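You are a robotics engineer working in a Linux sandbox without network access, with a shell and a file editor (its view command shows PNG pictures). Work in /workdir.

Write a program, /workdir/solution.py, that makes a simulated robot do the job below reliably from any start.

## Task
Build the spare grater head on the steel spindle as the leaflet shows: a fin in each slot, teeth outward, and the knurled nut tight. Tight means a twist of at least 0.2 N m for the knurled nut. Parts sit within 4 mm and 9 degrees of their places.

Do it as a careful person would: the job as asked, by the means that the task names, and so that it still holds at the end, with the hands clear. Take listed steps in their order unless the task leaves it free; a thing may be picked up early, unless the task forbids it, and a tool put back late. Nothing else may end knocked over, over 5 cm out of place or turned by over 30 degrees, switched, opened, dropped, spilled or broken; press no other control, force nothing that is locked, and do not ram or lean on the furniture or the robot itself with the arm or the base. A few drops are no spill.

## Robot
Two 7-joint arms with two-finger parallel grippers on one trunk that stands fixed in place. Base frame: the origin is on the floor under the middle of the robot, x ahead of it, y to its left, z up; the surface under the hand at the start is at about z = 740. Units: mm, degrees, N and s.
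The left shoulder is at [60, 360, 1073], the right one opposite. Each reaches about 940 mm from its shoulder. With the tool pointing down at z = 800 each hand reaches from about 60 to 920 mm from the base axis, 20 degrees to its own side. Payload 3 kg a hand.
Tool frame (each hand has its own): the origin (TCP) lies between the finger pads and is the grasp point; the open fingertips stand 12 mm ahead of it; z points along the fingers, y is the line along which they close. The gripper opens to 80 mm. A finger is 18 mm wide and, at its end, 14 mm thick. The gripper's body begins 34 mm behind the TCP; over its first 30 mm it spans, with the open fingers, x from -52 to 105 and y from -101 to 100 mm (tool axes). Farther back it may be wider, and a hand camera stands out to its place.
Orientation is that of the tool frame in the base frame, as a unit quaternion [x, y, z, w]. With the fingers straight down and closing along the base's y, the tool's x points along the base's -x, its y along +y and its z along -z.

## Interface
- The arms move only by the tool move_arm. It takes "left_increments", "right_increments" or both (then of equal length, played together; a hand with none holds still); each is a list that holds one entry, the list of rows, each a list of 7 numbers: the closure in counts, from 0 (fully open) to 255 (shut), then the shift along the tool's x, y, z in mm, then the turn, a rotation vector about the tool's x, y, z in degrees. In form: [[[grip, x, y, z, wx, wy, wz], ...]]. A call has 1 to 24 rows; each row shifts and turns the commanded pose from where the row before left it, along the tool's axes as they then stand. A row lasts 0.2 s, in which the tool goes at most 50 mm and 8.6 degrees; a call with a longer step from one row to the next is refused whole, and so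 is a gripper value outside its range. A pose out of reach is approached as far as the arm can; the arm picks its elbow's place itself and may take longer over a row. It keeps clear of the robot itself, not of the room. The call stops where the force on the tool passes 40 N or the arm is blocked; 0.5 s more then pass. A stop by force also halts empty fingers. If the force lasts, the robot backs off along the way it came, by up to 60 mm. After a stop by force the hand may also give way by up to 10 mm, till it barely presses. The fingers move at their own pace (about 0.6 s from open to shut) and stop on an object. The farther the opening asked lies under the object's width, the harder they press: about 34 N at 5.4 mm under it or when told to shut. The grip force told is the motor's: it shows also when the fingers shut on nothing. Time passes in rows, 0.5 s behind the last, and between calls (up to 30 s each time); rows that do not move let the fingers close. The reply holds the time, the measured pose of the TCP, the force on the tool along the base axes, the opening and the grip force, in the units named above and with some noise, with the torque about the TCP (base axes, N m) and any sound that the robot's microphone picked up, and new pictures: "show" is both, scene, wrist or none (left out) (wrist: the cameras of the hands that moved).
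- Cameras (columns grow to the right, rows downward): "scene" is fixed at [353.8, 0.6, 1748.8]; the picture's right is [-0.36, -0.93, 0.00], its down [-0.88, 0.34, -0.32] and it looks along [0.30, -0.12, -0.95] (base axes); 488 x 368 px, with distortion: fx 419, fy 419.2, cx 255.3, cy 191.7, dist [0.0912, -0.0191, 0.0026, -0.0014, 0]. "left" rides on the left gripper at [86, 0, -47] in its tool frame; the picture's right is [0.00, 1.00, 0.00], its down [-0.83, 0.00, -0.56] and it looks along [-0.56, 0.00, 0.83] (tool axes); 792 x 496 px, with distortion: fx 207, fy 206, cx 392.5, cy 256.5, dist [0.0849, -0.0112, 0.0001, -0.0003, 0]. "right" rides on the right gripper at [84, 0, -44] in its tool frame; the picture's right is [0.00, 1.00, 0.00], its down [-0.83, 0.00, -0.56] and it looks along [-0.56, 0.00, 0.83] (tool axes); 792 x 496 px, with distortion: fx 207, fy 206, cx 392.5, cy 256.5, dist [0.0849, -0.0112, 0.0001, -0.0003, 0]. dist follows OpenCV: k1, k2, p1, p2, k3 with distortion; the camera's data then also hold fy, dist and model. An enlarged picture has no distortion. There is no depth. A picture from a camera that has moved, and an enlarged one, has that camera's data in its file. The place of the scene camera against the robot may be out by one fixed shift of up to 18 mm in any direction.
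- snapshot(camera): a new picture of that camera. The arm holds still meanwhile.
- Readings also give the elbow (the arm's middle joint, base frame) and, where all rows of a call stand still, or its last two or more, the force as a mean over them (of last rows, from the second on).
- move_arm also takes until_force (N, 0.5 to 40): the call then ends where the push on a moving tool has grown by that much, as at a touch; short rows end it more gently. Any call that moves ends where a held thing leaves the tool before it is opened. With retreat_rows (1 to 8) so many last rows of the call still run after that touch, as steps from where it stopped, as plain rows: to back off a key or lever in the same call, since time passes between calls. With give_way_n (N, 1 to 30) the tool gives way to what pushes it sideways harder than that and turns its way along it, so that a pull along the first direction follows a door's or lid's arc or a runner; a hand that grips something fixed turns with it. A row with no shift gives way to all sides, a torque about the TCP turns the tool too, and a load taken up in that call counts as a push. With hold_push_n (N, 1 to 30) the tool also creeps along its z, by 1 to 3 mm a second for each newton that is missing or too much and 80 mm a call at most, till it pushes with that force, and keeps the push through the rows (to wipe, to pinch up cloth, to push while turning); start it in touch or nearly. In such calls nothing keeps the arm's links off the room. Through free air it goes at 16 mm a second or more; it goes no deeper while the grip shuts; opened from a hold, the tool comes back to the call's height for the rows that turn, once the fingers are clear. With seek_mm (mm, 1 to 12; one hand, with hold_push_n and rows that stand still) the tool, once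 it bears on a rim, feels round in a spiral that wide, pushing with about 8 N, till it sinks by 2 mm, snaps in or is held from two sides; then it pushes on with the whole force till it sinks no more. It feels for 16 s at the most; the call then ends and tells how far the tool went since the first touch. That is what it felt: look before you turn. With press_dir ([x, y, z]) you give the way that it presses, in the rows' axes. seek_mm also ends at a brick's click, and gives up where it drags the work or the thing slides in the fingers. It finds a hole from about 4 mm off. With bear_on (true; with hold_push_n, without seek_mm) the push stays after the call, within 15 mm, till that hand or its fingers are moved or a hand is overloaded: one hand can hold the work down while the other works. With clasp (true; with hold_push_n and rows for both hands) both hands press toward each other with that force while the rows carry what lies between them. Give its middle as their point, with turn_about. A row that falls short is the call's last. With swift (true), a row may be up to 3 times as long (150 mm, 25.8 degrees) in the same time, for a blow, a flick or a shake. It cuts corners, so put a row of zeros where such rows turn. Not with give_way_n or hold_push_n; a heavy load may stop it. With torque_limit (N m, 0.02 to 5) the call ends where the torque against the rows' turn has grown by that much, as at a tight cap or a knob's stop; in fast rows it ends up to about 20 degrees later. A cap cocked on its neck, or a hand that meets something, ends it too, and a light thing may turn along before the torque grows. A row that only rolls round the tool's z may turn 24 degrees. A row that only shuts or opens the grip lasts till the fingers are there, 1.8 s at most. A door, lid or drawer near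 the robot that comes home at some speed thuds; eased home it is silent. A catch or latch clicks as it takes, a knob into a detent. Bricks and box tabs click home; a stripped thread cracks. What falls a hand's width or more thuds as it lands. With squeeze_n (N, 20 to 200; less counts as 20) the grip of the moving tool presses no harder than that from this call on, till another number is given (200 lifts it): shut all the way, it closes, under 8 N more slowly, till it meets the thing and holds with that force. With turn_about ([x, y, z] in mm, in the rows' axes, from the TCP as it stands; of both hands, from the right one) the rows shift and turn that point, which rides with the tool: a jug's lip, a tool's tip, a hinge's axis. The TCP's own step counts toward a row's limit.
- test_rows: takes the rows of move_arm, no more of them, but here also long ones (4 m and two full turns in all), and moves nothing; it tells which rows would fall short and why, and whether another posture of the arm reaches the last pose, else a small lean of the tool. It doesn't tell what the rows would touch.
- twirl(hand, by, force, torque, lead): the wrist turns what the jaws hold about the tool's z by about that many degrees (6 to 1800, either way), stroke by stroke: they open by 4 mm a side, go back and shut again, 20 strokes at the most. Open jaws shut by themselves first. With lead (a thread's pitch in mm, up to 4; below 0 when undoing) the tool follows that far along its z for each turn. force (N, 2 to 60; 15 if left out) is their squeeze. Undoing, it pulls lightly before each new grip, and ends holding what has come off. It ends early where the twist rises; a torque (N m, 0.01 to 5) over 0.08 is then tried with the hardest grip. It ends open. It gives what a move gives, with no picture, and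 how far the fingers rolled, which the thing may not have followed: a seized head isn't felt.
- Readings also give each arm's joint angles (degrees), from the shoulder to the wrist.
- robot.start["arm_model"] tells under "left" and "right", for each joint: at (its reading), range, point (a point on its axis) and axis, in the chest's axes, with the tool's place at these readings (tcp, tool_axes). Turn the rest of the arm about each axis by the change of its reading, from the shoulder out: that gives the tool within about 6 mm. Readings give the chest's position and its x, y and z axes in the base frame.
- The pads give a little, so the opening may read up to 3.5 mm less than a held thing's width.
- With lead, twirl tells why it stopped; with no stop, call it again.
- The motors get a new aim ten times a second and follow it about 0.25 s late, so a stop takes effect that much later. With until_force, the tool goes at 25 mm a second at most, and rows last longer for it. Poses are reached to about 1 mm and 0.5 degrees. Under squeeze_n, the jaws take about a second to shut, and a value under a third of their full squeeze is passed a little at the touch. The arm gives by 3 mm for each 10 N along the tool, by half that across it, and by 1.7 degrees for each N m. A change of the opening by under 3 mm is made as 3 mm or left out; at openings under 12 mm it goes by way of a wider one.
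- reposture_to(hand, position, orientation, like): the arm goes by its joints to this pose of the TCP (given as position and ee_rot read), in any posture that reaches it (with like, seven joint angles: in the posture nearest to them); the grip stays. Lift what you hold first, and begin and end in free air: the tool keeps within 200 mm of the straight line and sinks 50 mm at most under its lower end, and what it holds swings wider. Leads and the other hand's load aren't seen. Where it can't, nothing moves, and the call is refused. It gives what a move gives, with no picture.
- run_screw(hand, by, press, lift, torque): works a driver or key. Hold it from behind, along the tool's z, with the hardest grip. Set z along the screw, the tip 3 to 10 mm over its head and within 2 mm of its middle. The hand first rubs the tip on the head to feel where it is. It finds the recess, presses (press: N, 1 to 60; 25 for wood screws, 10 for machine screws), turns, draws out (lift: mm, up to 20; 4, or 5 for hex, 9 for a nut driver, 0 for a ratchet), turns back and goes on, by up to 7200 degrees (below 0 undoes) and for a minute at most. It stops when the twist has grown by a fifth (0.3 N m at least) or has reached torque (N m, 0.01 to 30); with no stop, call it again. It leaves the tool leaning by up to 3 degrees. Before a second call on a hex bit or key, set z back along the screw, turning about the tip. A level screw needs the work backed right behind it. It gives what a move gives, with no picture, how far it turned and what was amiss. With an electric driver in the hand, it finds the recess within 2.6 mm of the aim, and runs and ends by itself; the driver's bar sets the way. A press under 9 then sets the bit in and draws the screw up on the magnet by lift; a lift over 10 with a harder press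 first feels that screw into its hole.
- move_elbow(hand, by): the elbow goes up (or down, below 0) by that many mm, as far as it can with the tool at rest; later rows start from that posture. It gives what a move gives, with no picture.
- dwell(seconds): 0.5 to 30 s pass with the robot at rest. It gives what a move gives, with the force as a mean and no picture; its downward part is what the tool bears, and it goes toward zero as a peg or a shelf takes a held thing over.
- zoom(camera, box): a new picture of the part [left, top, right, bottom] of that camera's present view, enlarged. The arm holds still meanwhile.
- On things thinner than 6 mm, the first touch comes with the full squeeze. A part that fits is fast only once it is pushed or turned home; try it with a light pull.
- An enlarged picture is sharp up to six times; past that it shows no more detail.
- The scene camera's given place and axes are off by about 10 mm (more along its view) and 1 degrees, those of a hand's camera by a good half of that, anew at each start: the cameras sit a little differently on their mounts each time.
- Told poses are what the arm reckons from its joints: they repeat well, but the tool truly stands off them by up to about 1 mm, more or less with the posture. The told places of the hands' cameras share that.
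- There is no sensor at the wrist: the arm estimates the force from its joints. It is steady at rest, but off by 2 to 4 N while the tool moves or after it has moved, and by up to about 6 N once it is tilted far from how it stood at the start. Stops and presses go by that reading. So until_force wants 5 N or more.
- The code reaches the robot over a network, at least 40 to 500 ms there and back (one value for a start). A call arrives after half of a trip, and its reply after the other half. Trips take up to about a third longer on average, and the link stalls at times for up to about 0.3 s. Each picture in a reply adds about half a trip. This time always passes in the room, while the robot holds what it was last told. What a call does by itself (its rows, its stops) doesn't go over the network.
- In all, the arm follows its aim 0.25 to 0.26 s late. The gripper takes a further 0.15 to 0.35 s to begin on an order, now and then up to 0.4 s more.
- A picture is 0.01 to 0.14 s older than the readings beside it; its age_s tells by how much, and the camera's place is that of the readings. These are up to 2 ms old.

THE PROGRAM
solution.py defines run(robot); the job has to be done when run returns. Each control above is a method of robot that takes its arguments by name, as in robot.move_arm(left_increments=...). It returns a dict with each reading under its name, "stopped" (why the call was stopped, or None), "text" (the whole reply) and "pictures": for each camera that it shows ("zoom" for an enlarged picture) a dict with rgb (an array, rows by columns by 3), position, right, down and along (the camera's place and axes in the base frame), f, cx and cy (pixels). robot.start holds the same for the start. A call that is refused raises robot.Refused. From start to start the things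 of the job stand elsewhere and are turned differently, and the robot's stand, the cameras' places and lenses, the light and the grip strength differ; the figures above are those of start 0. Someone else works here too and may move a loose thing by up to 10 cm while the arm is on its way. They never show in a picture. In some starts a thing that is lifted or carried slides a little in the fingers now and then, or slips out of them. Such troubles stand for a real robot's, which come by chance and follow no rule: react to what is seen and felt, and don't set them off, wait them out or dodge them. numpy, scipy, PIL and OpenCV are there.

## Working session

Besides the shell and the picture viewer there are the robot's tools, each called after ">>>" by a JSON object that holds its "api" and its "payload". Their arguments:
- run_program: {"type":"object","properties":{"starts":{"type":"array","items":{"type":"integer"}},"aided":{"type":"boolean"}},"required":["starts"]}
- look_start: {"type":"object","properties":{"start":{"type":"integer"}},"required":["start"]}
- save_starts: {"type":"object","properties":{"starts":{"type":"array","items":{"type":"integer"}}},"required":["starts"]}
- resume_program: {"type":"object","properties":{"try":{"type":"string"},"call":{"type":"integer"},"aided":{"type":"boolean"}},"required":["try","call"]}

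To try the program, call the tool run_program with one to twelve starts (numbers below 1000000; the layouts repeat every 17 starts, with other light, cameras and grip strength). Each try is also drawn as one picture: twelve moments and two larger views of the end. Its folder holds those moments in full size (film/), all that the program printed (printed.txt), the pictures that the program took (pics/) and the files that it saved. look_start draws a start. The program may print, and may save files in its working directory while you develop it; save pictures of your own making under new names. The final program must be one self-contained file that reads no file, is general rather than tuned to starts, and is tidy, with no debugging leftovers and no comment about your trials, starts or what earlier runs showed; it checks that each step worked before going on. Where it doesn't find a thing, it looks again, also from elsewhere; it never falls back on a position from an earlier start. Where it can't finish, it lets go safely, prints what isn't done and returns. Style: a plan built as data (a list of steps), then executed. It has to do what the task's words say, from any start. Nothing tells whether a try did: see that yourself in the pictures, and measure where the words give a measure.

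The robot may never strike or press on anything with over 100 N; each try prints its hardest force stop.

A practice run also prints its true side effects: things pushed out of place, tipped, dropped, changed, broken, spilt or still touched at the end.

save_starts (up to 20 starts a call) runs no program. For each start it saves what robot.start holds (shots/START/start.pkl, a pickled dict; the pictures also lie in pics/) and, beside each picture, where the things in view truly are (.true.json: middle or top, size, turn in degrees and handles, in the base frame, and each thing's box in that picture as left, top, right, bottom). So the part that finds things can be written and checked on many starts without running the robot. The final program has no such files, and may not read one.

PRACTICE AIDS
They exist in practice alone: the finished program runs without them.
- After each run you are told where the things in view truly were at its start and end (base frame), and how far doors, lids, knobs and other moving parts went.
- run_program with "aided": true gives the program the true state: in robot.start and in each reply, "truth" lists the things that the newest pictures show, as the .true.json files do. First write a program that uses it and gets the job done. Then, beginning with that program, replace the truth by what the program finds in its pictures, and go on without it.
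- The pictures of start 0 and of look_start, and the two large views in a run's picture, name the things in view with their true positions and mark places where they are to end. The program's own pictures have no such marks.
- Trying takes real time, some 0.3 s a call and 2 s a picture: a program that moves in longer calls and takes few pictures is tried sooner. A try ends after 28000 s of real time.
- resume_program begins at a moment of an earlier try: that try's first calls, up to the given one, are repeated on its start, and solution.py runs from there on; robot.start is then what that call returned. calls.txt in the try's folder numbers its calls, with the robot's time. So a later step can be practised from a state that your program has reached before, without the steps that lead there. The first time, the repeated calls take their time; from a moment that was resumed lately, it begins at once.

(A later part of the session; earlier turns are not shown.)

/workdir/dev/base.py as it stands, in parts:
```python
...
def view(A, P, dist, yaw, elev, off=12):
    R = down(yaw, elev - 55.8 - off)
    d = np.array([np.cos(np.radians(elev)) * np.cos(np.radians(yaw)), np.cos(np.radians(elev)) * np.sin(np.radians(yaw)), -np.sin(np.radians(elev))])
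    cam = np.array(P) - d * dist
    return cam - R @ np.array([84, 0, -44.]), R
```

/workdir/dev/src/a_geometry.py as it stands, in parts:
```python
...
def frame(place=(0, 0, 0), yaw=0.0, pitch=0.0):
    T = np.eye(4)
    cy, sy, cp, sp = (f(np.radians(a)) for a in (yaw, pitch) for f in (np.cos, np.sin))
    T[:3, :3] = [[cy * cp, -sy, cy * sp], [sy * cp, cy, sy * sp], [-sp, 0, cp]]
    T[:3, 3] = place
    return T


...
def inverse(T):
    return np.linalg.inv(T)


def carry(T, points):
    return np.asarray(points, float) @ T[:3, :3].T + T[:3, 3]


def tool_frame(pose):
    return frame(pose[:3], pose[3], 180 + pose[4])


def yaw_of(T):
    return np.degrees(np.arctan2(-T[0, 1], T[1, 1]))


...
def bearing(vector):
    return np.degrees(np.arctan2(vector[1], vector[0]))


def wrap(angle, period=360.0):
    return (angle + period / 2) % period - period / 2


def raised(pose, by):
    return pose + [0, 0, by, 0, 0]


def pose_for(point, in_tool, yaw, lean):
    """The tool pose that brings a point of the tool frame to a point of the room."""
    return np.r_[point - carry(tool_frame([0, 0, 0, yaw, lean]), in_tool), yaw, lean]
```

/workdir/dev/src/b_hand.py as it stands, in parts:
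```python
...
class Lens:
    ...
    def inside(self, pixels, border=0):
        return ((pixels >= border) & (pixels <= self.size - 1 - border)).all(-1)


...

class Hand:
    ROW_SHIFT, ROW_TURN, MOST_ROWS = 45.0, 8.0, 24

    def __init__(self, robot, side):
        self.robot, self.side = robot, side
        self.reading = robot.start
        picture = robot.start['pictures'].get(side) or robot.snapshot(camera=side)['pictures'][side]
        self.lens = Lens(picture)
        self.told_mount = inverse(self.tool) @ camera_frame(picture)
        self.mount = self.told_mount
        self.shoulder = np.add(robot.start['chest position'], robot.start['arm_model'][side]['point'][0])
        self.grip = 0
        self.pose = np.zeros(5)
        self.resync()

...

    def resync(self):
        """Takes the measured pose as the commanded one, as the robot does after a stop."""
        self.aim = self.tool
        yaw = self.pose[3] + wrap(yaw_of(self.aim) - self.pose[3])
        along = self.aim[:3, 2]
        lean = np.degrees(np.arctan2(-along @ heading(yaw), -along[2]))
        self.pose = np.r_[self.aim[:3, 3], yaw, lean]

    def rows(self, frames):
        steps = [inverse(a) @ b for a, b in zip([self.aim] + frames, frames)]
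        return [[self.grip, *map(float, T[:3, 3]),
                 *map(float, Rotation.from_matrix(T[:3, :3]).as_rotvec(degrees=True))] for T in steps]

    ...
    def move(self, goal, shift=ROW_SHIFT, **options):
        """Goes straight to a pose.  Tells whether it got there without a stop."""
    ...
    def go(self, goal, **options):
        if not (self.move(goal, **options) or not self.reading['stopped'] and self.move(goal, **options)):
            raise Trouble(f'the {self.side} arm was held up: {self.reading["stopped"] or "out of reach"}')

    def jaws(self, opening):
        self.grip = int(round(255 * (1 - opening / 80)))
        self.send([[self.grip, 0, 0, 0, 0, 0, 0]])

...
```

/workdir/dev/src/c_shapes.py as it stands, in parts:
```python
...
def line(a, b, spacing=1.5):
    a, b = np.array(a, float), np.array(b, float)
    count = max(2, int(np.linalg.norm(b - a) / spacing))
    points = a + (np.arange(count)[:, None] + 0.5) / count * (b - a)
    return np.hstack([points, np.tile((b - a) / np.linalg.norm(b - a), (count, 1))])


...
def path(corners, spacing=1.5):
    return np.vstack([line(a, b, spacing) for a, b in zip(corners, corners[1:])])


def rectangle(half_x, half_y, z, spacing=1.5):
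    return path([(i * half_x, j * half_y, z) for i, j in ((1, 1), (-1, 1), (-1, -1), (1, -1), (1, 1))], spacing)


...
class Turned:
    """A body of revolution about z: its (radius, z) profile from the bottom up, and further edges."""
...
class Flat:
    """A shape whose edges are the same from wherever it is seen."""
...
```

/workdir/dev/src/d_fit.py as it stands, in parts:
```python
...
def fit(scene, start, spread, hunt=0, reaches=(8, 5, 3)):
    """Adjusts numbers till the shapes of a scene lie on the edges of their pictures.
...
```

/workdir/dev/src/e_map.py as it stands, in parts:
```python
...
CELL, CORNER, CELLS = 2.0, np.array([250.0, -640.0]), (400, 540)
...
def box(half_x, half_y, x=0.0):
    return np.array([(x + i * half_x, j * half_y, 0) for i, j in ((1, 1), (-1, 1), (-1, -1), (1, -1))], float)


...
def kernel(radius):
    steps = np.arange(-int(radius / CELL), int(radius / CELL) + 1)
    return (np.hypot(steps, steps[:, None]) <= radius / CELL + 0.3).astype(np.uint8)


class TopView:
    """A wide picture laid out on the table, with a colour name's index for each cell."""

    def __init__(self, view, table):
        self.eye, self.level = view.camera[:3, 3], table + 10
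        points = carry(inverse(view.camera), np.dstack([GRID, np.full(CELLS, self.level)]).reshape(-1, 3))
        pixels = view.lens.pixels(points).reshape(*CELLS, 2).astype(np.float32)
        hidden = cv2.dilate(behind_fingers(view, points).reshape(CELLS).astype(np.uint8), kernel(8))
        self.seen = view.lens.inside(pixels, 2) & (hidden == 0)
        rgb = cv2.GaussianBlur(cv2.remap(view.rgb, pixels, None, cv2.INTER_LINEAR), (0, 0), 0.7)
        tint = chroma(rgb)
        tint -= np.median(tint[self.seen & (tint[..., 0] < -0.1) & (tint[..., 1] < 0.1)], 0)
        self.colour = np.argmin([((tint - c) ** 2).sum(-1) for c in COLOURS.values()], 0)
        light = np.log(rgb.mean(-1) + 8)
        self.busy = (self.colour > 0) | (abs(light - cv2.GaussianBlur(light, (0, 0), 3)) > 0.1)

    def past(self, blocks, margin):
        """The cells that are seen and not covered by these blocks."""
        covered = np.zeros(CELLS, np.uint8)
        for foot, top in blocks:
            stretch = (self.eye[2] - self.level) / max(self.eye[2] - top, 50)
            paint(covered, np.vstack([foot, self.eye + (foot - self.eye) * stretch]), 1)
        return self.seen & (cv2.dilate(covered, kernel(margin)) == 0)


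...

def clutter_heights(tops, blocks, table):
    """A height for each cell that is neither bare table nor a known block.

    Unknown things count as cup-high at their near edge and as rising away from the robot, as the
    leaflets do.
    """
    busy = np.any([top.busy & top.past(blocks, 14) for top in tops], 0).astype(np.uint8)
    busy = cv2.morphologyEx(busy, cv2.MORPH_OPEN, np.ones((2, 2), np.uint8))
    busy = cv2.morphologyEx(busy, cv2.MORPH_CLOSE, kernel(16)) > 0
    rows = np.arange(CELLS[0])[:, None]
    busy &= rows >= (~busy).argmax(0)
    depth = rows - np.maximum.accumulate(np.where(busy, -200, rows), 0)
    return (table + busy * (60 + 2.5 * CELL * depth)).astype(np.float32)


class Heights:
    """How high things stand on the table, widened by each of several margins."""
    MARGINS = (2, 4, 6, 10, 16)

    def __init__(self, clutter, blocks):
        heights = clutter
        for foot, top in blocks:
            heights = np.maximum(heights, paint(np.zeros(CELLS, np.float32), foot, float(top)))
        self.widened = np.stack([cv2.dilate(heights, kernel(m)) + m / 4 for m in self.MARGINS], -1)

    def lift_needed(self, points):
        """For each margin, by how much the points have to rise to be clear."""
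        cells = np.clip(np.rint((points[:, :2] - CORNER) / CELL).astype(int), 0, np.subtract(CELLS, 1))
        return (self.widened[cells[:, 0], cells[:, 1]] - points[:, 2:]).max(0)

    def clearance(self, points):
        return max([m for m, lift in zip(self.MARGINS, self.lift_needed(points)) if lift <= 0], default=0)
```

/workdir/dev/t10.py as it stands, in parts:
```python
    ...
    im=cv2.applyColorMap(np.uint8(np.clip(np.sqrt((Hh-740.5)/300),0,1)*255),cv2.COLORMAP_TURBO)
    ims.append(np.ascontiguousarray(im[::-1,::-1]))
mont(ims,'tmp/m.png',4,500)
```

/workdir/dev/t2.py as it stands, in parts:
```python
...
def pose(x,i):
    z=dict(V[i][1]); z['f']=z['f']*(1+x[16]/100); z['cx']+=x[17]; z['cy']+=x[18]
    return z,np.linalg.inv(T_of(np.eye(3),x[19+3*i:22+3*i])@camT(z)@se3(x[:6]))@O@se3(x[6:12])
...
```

View /workdir/tmp/m.png

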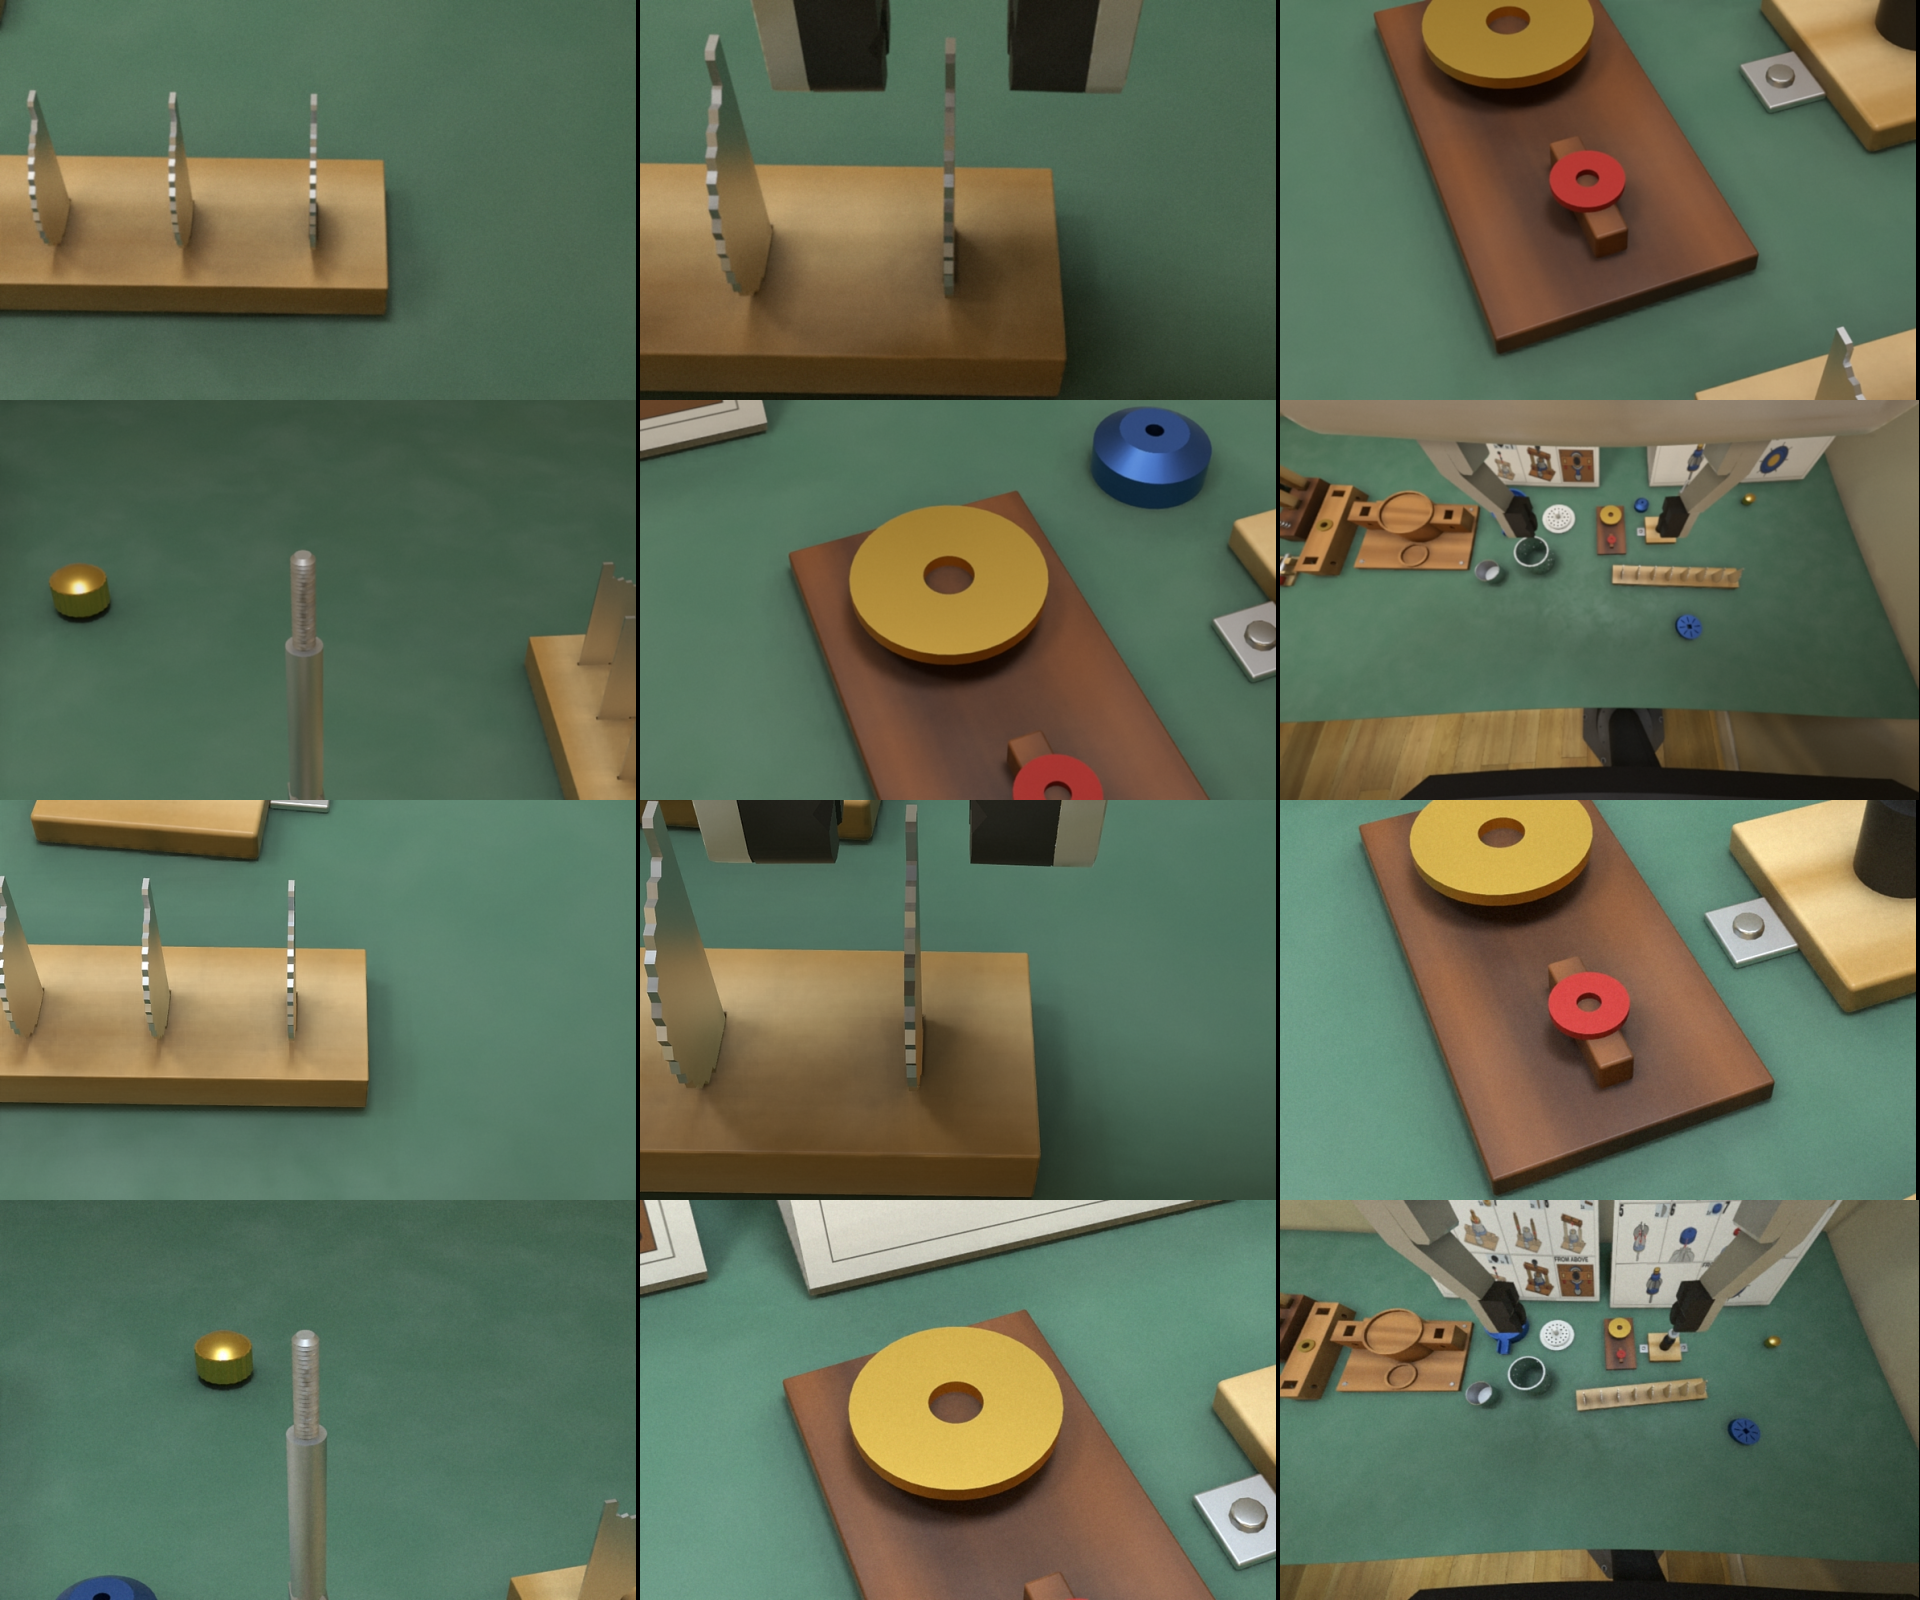

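```bash
cd /workdir; export OMP_NUM_THREADS=1
python3 - <<'E'
import re
p='dev/src/a_geometry.py'; s=open(p).read()
s=s.replace('''def pose_for(point''','''def lattice(low, high, spacing=8.0):
    """Points that fill a box."""
    axes = [np.linspace(a, b, int(np.ceil((b - a) / spacing)) + 1) for a, b in zip(low, high)]
    return np.stack(np.meshgrid(*axes), -1).reshape(-1, 3)


def pose_for(point''')
open(p,'w').write(s)

p='dev/src/b_hand.py'; s=open(p).read()
s=s.replace('''class Hand:
    ROW_SHIFT''','''def finger_points(opening, closed):
    """Points of the tool frame that the fingers sweep as they shut."""
    one = np.vstack([lattice((-7, closed / 2, 12), (7, opening / 2 + 14, 12), 4),
                     lattice((-9, closed / 2, -6), (9, opening / 2 + 14, 10), 4),
                     lattice((-10, closed / 2, -34), (10, opening / 2 + 26, -14))])
    return np.vstack([one, one * [1, -1, 1]])


BALL = np.array([p for p in lattice([-1] * 3, [1] * 3, 0.2) if p @ p < 1.01 and p[2] < 0.01])
BODY = np.vstack([lattice((-24, -102, -100), (24, 102, -34)), lattice((-52, -21, -85), (-24, 21, -45)),
                  *(50 * BALL[BALL[:, 2] > -0.01] - [0, 0, z] for z in range(105, 260, 20))])


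class Hand:
    ROW_SHIFT''')
s=s.replace('''        self.grip = 0
''','''        self.roll_range = robot.start['arm_model'][side]['range'][6]
        self.outward = np.sign(self.shoulder[1])
        self.grip = 0
''')
s=s.replace('''    def resync(self):''','''    def wrist(self, pose):
        """The middle of the wrist and the angle of its last joint, for an elbow that is up."""
        tool = tool_frame(pose)
        flange = carry(tool, (0, 0, -207))
        x, y, _ = (self.shoulder + [0, 0, 200] - flange) @ tool[:3, :3]
        upright = bearing(pose[:3] - self.shoulder) - pose[3]
        return flange + 88 * tool[:3, :2] @ (x, y) / np.hypot(x, y), upright + wrap(bearing((x, -y)) - upright)

    def strain(self, pose):
        """How near a pose is to the arm's limits; it is out of reach above one."""
        wrist, roll = self.wrist(pose)
        low, high = self.roll_range
        return max(np.linalg.norm(wrist - self.shoulder) / 717, abs(2 * roll - low - high) / (high - low - 12))

    def yaws(self, point, step, first=0.0):
        """Of the yaws so many degrees apart, those that the last joint may allow at a point."""
        low, high = bearing(point - self.shoulder) - np.flip(self.roll_range)
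        return np.arange(low + (first - low) % step, high, step)

    def outline(self, pose, extra):
        """Points of the room that the hand and the forearm take up, with further ones of the tool frame."""
        eye = self.mount[:3, 3]
        camera = np.vstack([eye + lattice((-16, -16, -20), (20, 16, 14)), np.linspace((28, 0, -103), eye, 10)])
        wrist = self.wrist(pose)[0]
        forearm = [70 * BALL + wrist + share * (self.shoulder + [0, 0, 100] - wrist) for share in (0, 0.15, 0.3)]
        return np.vstack([carry(tool_frame(pose), np.vstack([BODY, camera, extra])), *forearm])

    def can_follow(self, poses):
        frames = [tool_frame(p) for a, b in zip([self.pose, *poses], poses)
                  for p in np.linspace(a, b, 2 + int(np.linalg.norm((b - a)[3:]) / 30))[1:]]
        return 'every row is in reach' in self.robot.test_rows(**{self.side + '_increments': [self.rows(frames)]})['text']

    def resync(self):''')
s=s.replace('''    def jaws(self, opening):''','''    def settle(self, pose, point=(0, 0, 0)):
        """Goes to a pose and takes out what a point of the tool then still misses its place by."""
        self.go(pose, shift=12)
        for _ in range(4):
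            miss = carry(tool_frame(pose), point) - carry(self.tool, point)
            if np.linalg.norm(miss) < 0.15:
                break
            self.go(self.pose + [*miss, 0, 0])

    def sink(self, by, shift=2.0):
        """Goes down by so much, or till it touches something.  Tells whether it went all the way."""
        return self.move(raised(self.pose, -by), shift=shift, until_force=6)

    def rise(self, by, shift=ROW_SHIFT):
        self.go(raised(self.pose, by), shift=shift)

    def jaws(self, opening):''')
open(p,'w').write(s)

p='dev/src/c_shapes.py'; s=open(p).read()
s=s.rstrip('\n')+'''

FIN_OUTLINE = np.array([(13, 0), (13, 10.4), (17.5, 10.5), (20, 13.3), (22.5, 16.5), (24.2, 20.2), (25.4, 24), (25.8, 28.3),
                        (25.4, 32.3), (24.4, 36.3), (22.6, 40), (20.5, 43.5), (17.3, 46.3), (13.8, 48.5), (10, 49.5),
                        (5, 50), (5, 56), (0, 56)])
HOLDER_EDGES = np.vstack([rectangle(24.8, 154.8, 14, 2), line((25, -155, 0.3), (25, 155, 0.3), 2)])


def fin_shape(lowest):
    """A fin seen from its toothed side, down to that height.  Its origin is the foot of its spine."""
    sides = [path(np.insert(FIN_OUTLINE, 1, y, axis=1)) for y in (-0.75, 0.75)]
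    ends = [line((u, -0.4, v), (u, 0.4, v), 0.08) for u, v in FIN_OUTLINE[[0, -1]]]
    edges = np.vstack(sides + ends)
    return Flat(edges[edges[:, 2] >= lowest])


def spindle_shape(lowest):
    """The spindle down to that height above the table."""
    thread = [(2.9, max(lowest, 134.05)), (2.9, 157), (2, 158)]
    return Turned([(4.8, lowest), (4.8, 134)] + thread if lowest < 134 else thread)


'''
open(p,'w').write(s)

p='dev/src/d_fit.py'; s=open(p).read()
s=s.rstrip('\n')+'''


def measure(views, shape, guess, spread, hunt=30):
    """Where an upright shape stands, and the share of its edges that show there."""
    def scene(numbers):
        return [(view, shape, inverse(view.camera) @ frame(numbers[:3], numbers[3])) for view in views]

    numbers, share = fit(scene, [*guess[:3, 3], yaw_of(guess)], spread, hunt)
    return frame(numbers[:3], numbers[3]), share


'''
open(p,'w').write(s)

p='dev/src/e_map.py'; s=open(p).read()
s=s.replace("self.seen = view.lens.inside(pixels, 2) & (hidden == 0)","self.seen = cv2.erode((view.lens.inside(pixels) & (hidden == 0)).astype(np.uint8), kernel(8)) > 0")
s=s.replace("rgb = cv2.GaussianBlur(cv2.remap(view.rgb, pixels, None, cv2.INTER_LINEAR), (0, 0), 0.7)","rgb = cv2.GaussianBlur(cv2.remap(view.rgb, pixels, None, cv2.INTER_LINEAR, borderMode=cv2.BORDER_REPLICATE), (0, 0), 0.7)")
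s=s.replace("kernel(8))\n        self.seen","kernel(2))\n        self.seen")
s=s.replace("busy &= rows >= (~busy).argmax(0)","busy &= (rows > 50) | np.logical_or.accumulate(~busy, 0)")
s=s.replace("busy * (60 + 2.5 * CELL * depth)","busy * np.minimum(60 + 2.5 * CELL * depth, 300)")
open(p,'w').write(s)
E
sed -i 's/mont(ims,.tmp\/m.png.,4,500)/mont(ims,"tmp\/m.png",4,480)/' dev/t10.py; python3 dev/t10.py
```

```text
 0 | spi  1.4 0.69 0.54 | hol  2.2 0.94 0.38 | res  2.2 0.72 0.00 | pla  7.3 0.53 0.28 | hub  1.4 0.98 0.54 | cap  3.0 0.90 0.62 | was  2.2 0.80 0.00 | nut  1.4 0.62 0.50 5.9
 1 | spi  1.4 0.65 0.57 | hol  1.4 0.91 0.42 | res  2.2 0.75 0.00 | pla  2.8 0.65 0.28 | hub  1.0 0.89 0.54 | cap  1.0 0.91 0.54 | was  3.0 0.70 0.00 | nut  1.0 0.76 0.45 5.5
 2 | spi  1.4 0.72 0.54 | hol  0.0 0.93 0.32 | res  1.4 0.82 0.26 | pla  5.7 0.79 0.28 | hub  1.0 0.99 0.53 | cap  3.0 0.87 0.64 | was  4.1 0.82 0.00 | nut  0.0 0.71 0.47 6.1
 3 | spi  1.4 0.72 0.53 | hol  3.0 0.95 0.40 | res  4.5 0.70 0.25 | pla  7.6 0.32 0.27 | hub  1.4 0.96 0.58 | cap  2.2 0.91 0.61 | was  3.0 0.70 0.00 | nut  1.4 0.64 0.48 5.5
 4 | spi  1.4 0.73 0.54 | hol  2.0 0.93 0.40 | res  2.2 0.77 0.00 | pla  4.1 0.56 0.00 | hub  1.0 0.96 0.55 | cap  2.0 0.91 0.64 | was  5.0 0.71 0.00 | nut  1.0 0.79 0.45 5.3
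 5 | spi  1.4 0.74 0.55 | hol  1.4 0.92 0.36 | res  2.8 0.81 0.00 | pla  6.1 0.74 0.00 | hub  1.4 0.98 0.48 | cap  1.0 0.79 0.65 | was  5.0 0.76 0.00 | nut  1.0 0.67 0.44 6.2
 6 | spi  1.4 0.72 0.52 | hol  2.0 0.91 0.39 | res  2.2 0.84 0.00 | pla  7.2 0.77 0.00 | hub  0.0 0.96 0.54 | cap  1.4 0.89 0.65 | was  4.5 0.77 0.00 | nut  1.0 0.74 0.45 6.0
 7 | spi  1.4 0.67 0.52 | hol  1.4 0.92 0.37 | res  3.0 0.73 0.37 | pla  7.6 0.73 0.47 | hub  1.4 0.98 0.55 | cap  2.2 0.87 0.62 | was  2.2 0.80 0.00 | nut  2.2 0.81 0.54 6.3
 8 | spi  1.4 0.70 0.51 | hol  1.0 0.88 0.41 | res  1.0 0.79 0.33 | pla  4.1 0.59 0.39 | hub  1.4 0.96 0.56 | cap  2.0 0.89 0.61 | was  3.2 0.74 0.00 | nut  1.0 0.79 0.53 6.2
10 | spi  1.4 0.65 0.50 | hol -1.0 0.89 0.41 | res  2.2 0.78 0.00 | pla  5.1 0.60 0.00 | hub  1.0 0.98 0.53 | cap  1.0 0.91 0.65 | was  2.0 0.68 0.00 | nut  1.0 0.46 0.44 6.0
11 | spi  1.4 0.74 0.53 | hol  2.2 0.93 0.39 | res  2.0 0.78 0.00 | pla  6.0 0.65 0.00 | hub  1.4 0.98 0.55 | cap  2.2 0.89 0.62 | was  4.5 0.62 0.00 | nut  1.4 0.84 0.47 5.9
12 | spi  3.2 0.65 0.52 | hol  2.2 0.85 0.40 | res  1.0 0.71 0.25 | pla  7.0 0.44 0.00 | hub  1.4 0.97 0.58 | cap  1.0 0.88 0.67 | was  1.0 0.81 0.00 | nut  2.2 0.67 0.39 6.0
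```

View /workdir/tmp/m.png

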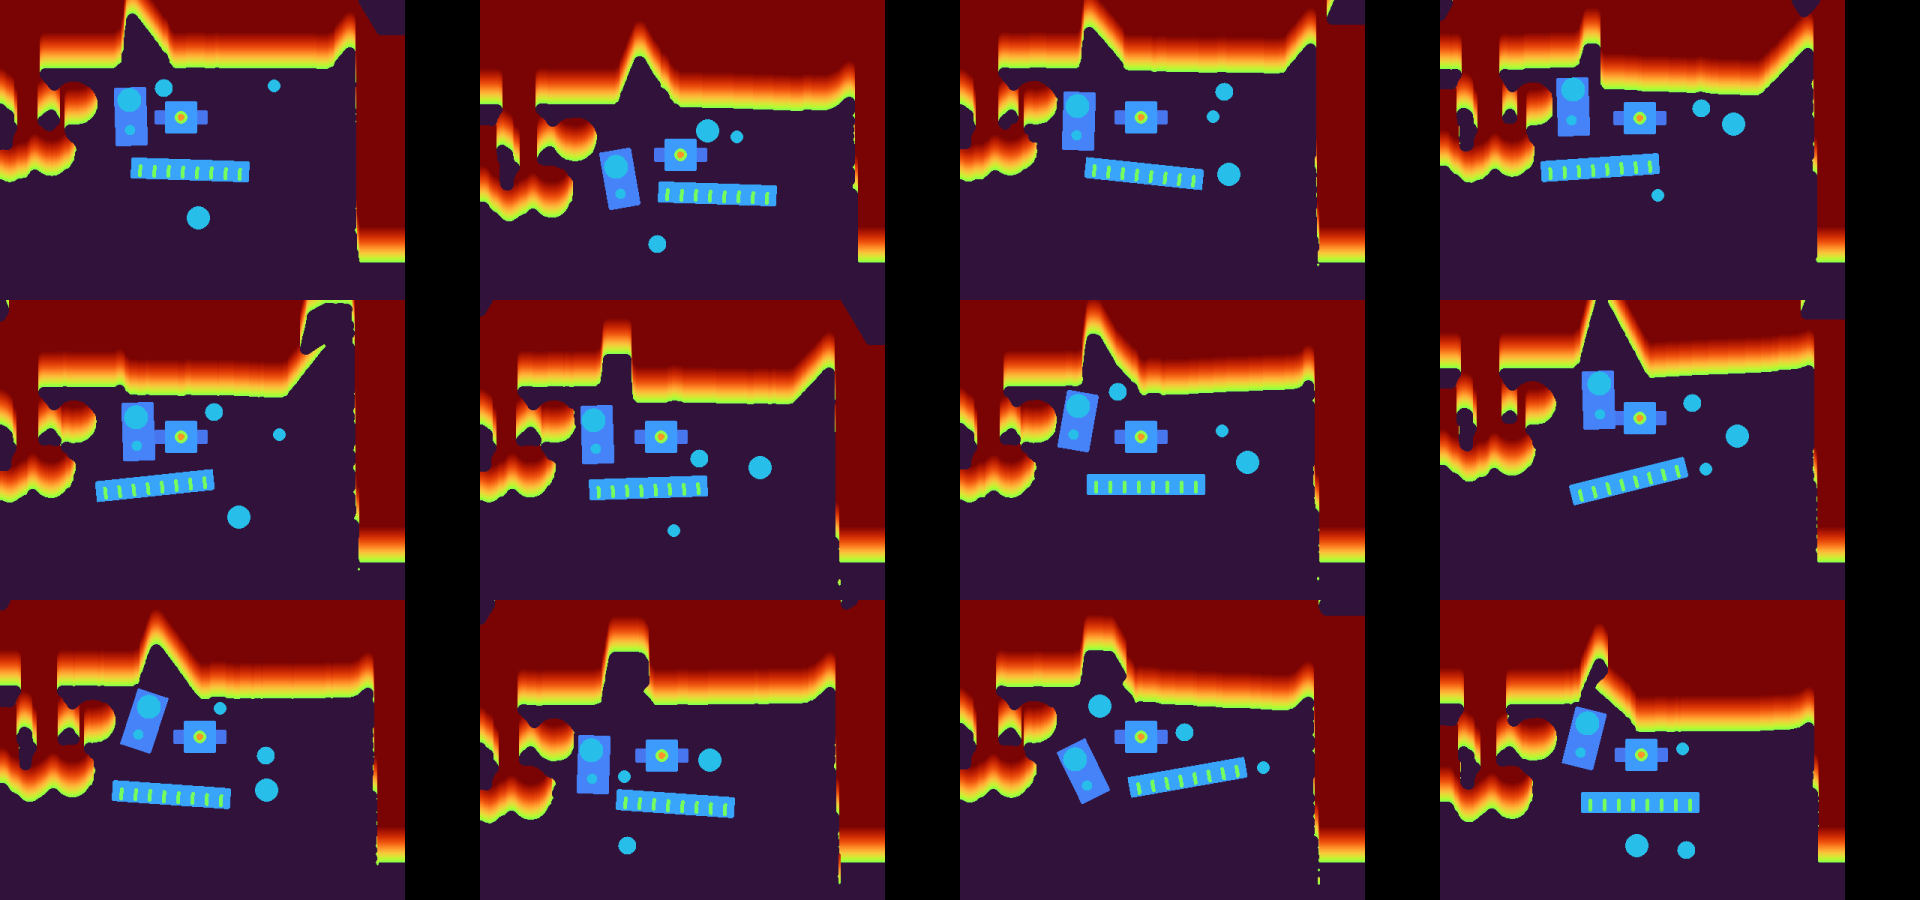

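```bash
cd /workdir; export OMP_NUM_THREADS=1
python3 - <<'E'
p='dev/src/e_map.py'; s=open(p).read()
s=s.replace('''        self.busy = (self.colour > 0) | (abs(light - cv2.GaussianBlur(light, (0, 0), 3)) > 0.1)
''','''        busy = ((self.colour > 0) | (abs(light - cv2.GaussianBlur(light, (0, 0), 3)) > 0.1)).astype(np.uint8)
        self.busy = cv2.morphologyEx(busy, cv2.MORPH_OPEN, np.ones((2, 2), np.uint8)) > 0
        self.bare = (self.seen & (closed(self.busy & self.seen) == 0)).astype(np.uint8)

    def empty_at(self, z):
        """The cells where a line of sight to the bare table passes at this height."""
        stretch = (self.eye[2] - self.level) / (self.eye[2] - z)
        shift = (1 - stretch) * (self.eye[1::-1] - CORNER[::-1]) / CELL
        return cv2.warpAffine(self.bare, np.c_[stretch * np.eye(2), shift], CELLS[::-1], flags=cv2.WARP_INVERSE_MAP) > 0
''')
s=s.replace('''class TopView:''','''def closed(mask):
    return cv2.morphologyEx(mask.astype(np.uint8), cv2.MORPH_CLOSE, kernel(16)) > 0


class TopView:''')
a=s.index('def clutter_heights'); b=s.index('class Heights')
s=s[:a]+'''def clutter_heights(tops, blocks, table):
    """A height for each cell that is neither bare table nor a known block.

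    Unknown things count as cup-high at their near edge and as rising away from the robot, as the
    leaflets do, unless a camera sees past them.
    """
    busy = closed(np.any([top.busy & top.past(blocks, 14) for top in tops], 0))
    rows = np.arange(CELLS[0])[:, None]
    busy &= (rows > 50) | np.logical_or.accumulate(~busy, 0)
    depth = rows - np.maximum.accumulate(np.where(busy, -200, rows), 0)
    heights = busy * np.minimum(60 + 2.5 * CELL * depth, 300)
    for height in range(15, 120, 5):
        empty = np.any([top.empty_at(table + height) for top in tops], 0)
        heights[empty] = np.minimum(heights[empty], height + 5)
    return (table + heights).astype(np.float32)


'''+s[b:]
open(p,'w').write(s)
p='dev/t10.py'; s=open(p).read()
s=s.replace("im[::-1,::-1]))","im[::-1,::-1][40:330,:400]))").replace('4,480','3,640')
open(p,'w').write(s)
E
python3 dev/t10.py >/dev/null; python3 -c "
import pickle
L=pickle.load(open('/workdir/tmp/layouts.pkl','rb'))
for st in (0,1,4):
  for k,t in L[st].items():
    if k in ('drain disc','steel cup','perforated sleeve','head leaflet','press leaflet'): print(st,k,t['centre'],t['size'],t['yaw'],t['foot_top_z'])
"
```

```text
0 perforated sleeve [645.0, 285.0, 769.0] [79.0, 79.0, 58.0] 0.0 [740.0, 798.0]
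0 steel cup [605.0, 395.0, 757.0] [54.0, 53.0, 34.0] 0.0 [740.0, 774.0]
0 head leaflet [979.0, -235.0, 873.0] [420.0, 193.0, 265.0] -90.0 [740.0, 1005.0]
0 drain disc [775.0, 240.0, 755.0] [91.0, 91.0, 30.0] 0.0 [740.0, 770.0]
1 perforated sleeve [545.0, 235.0, 769.0] [79.0, 79.0, 58.0] 0.0 [740.0, 798.0]
1 steel cup [505.0, 345.0, 757.0] [54.0, 53.0, 34.0] 0.0 [740.0, 774.0]
1 head leaflet [867.0, -294.0, 873.0] [420.0, 193.0, 265.0] -92.0 [740.0, 1005.0]
1 press leaflet [879.0, 285.0, 873.0] [420.0, 193.0, 265.0] -90.0 [740.0, 1005.0]
1 drain disc [675.0, 190.0, 755.0] [91.0, 91.0, 30.0] 0.0 [740.0, 770.0]
4 perforated sleeve [595.0, 285.0, 769.0] [79.0, 79.0, 58.0] 0.0 [740.0, 798.0]
4 drain disc [725.0, 240.0, 755.0] [91.0, 91.0, 30.0] 0.0 [740.0, 770.0]
4 steel cup [555.0, 395.0, 757.0] [54.0, 53.0, 34.0] 0.0 [740.0, 774.0]
4 head leaflet [904.0, -117.0, 873.0] [420.0, 193.0, 265.0] -91.0 [740.0, 1005.0]
```

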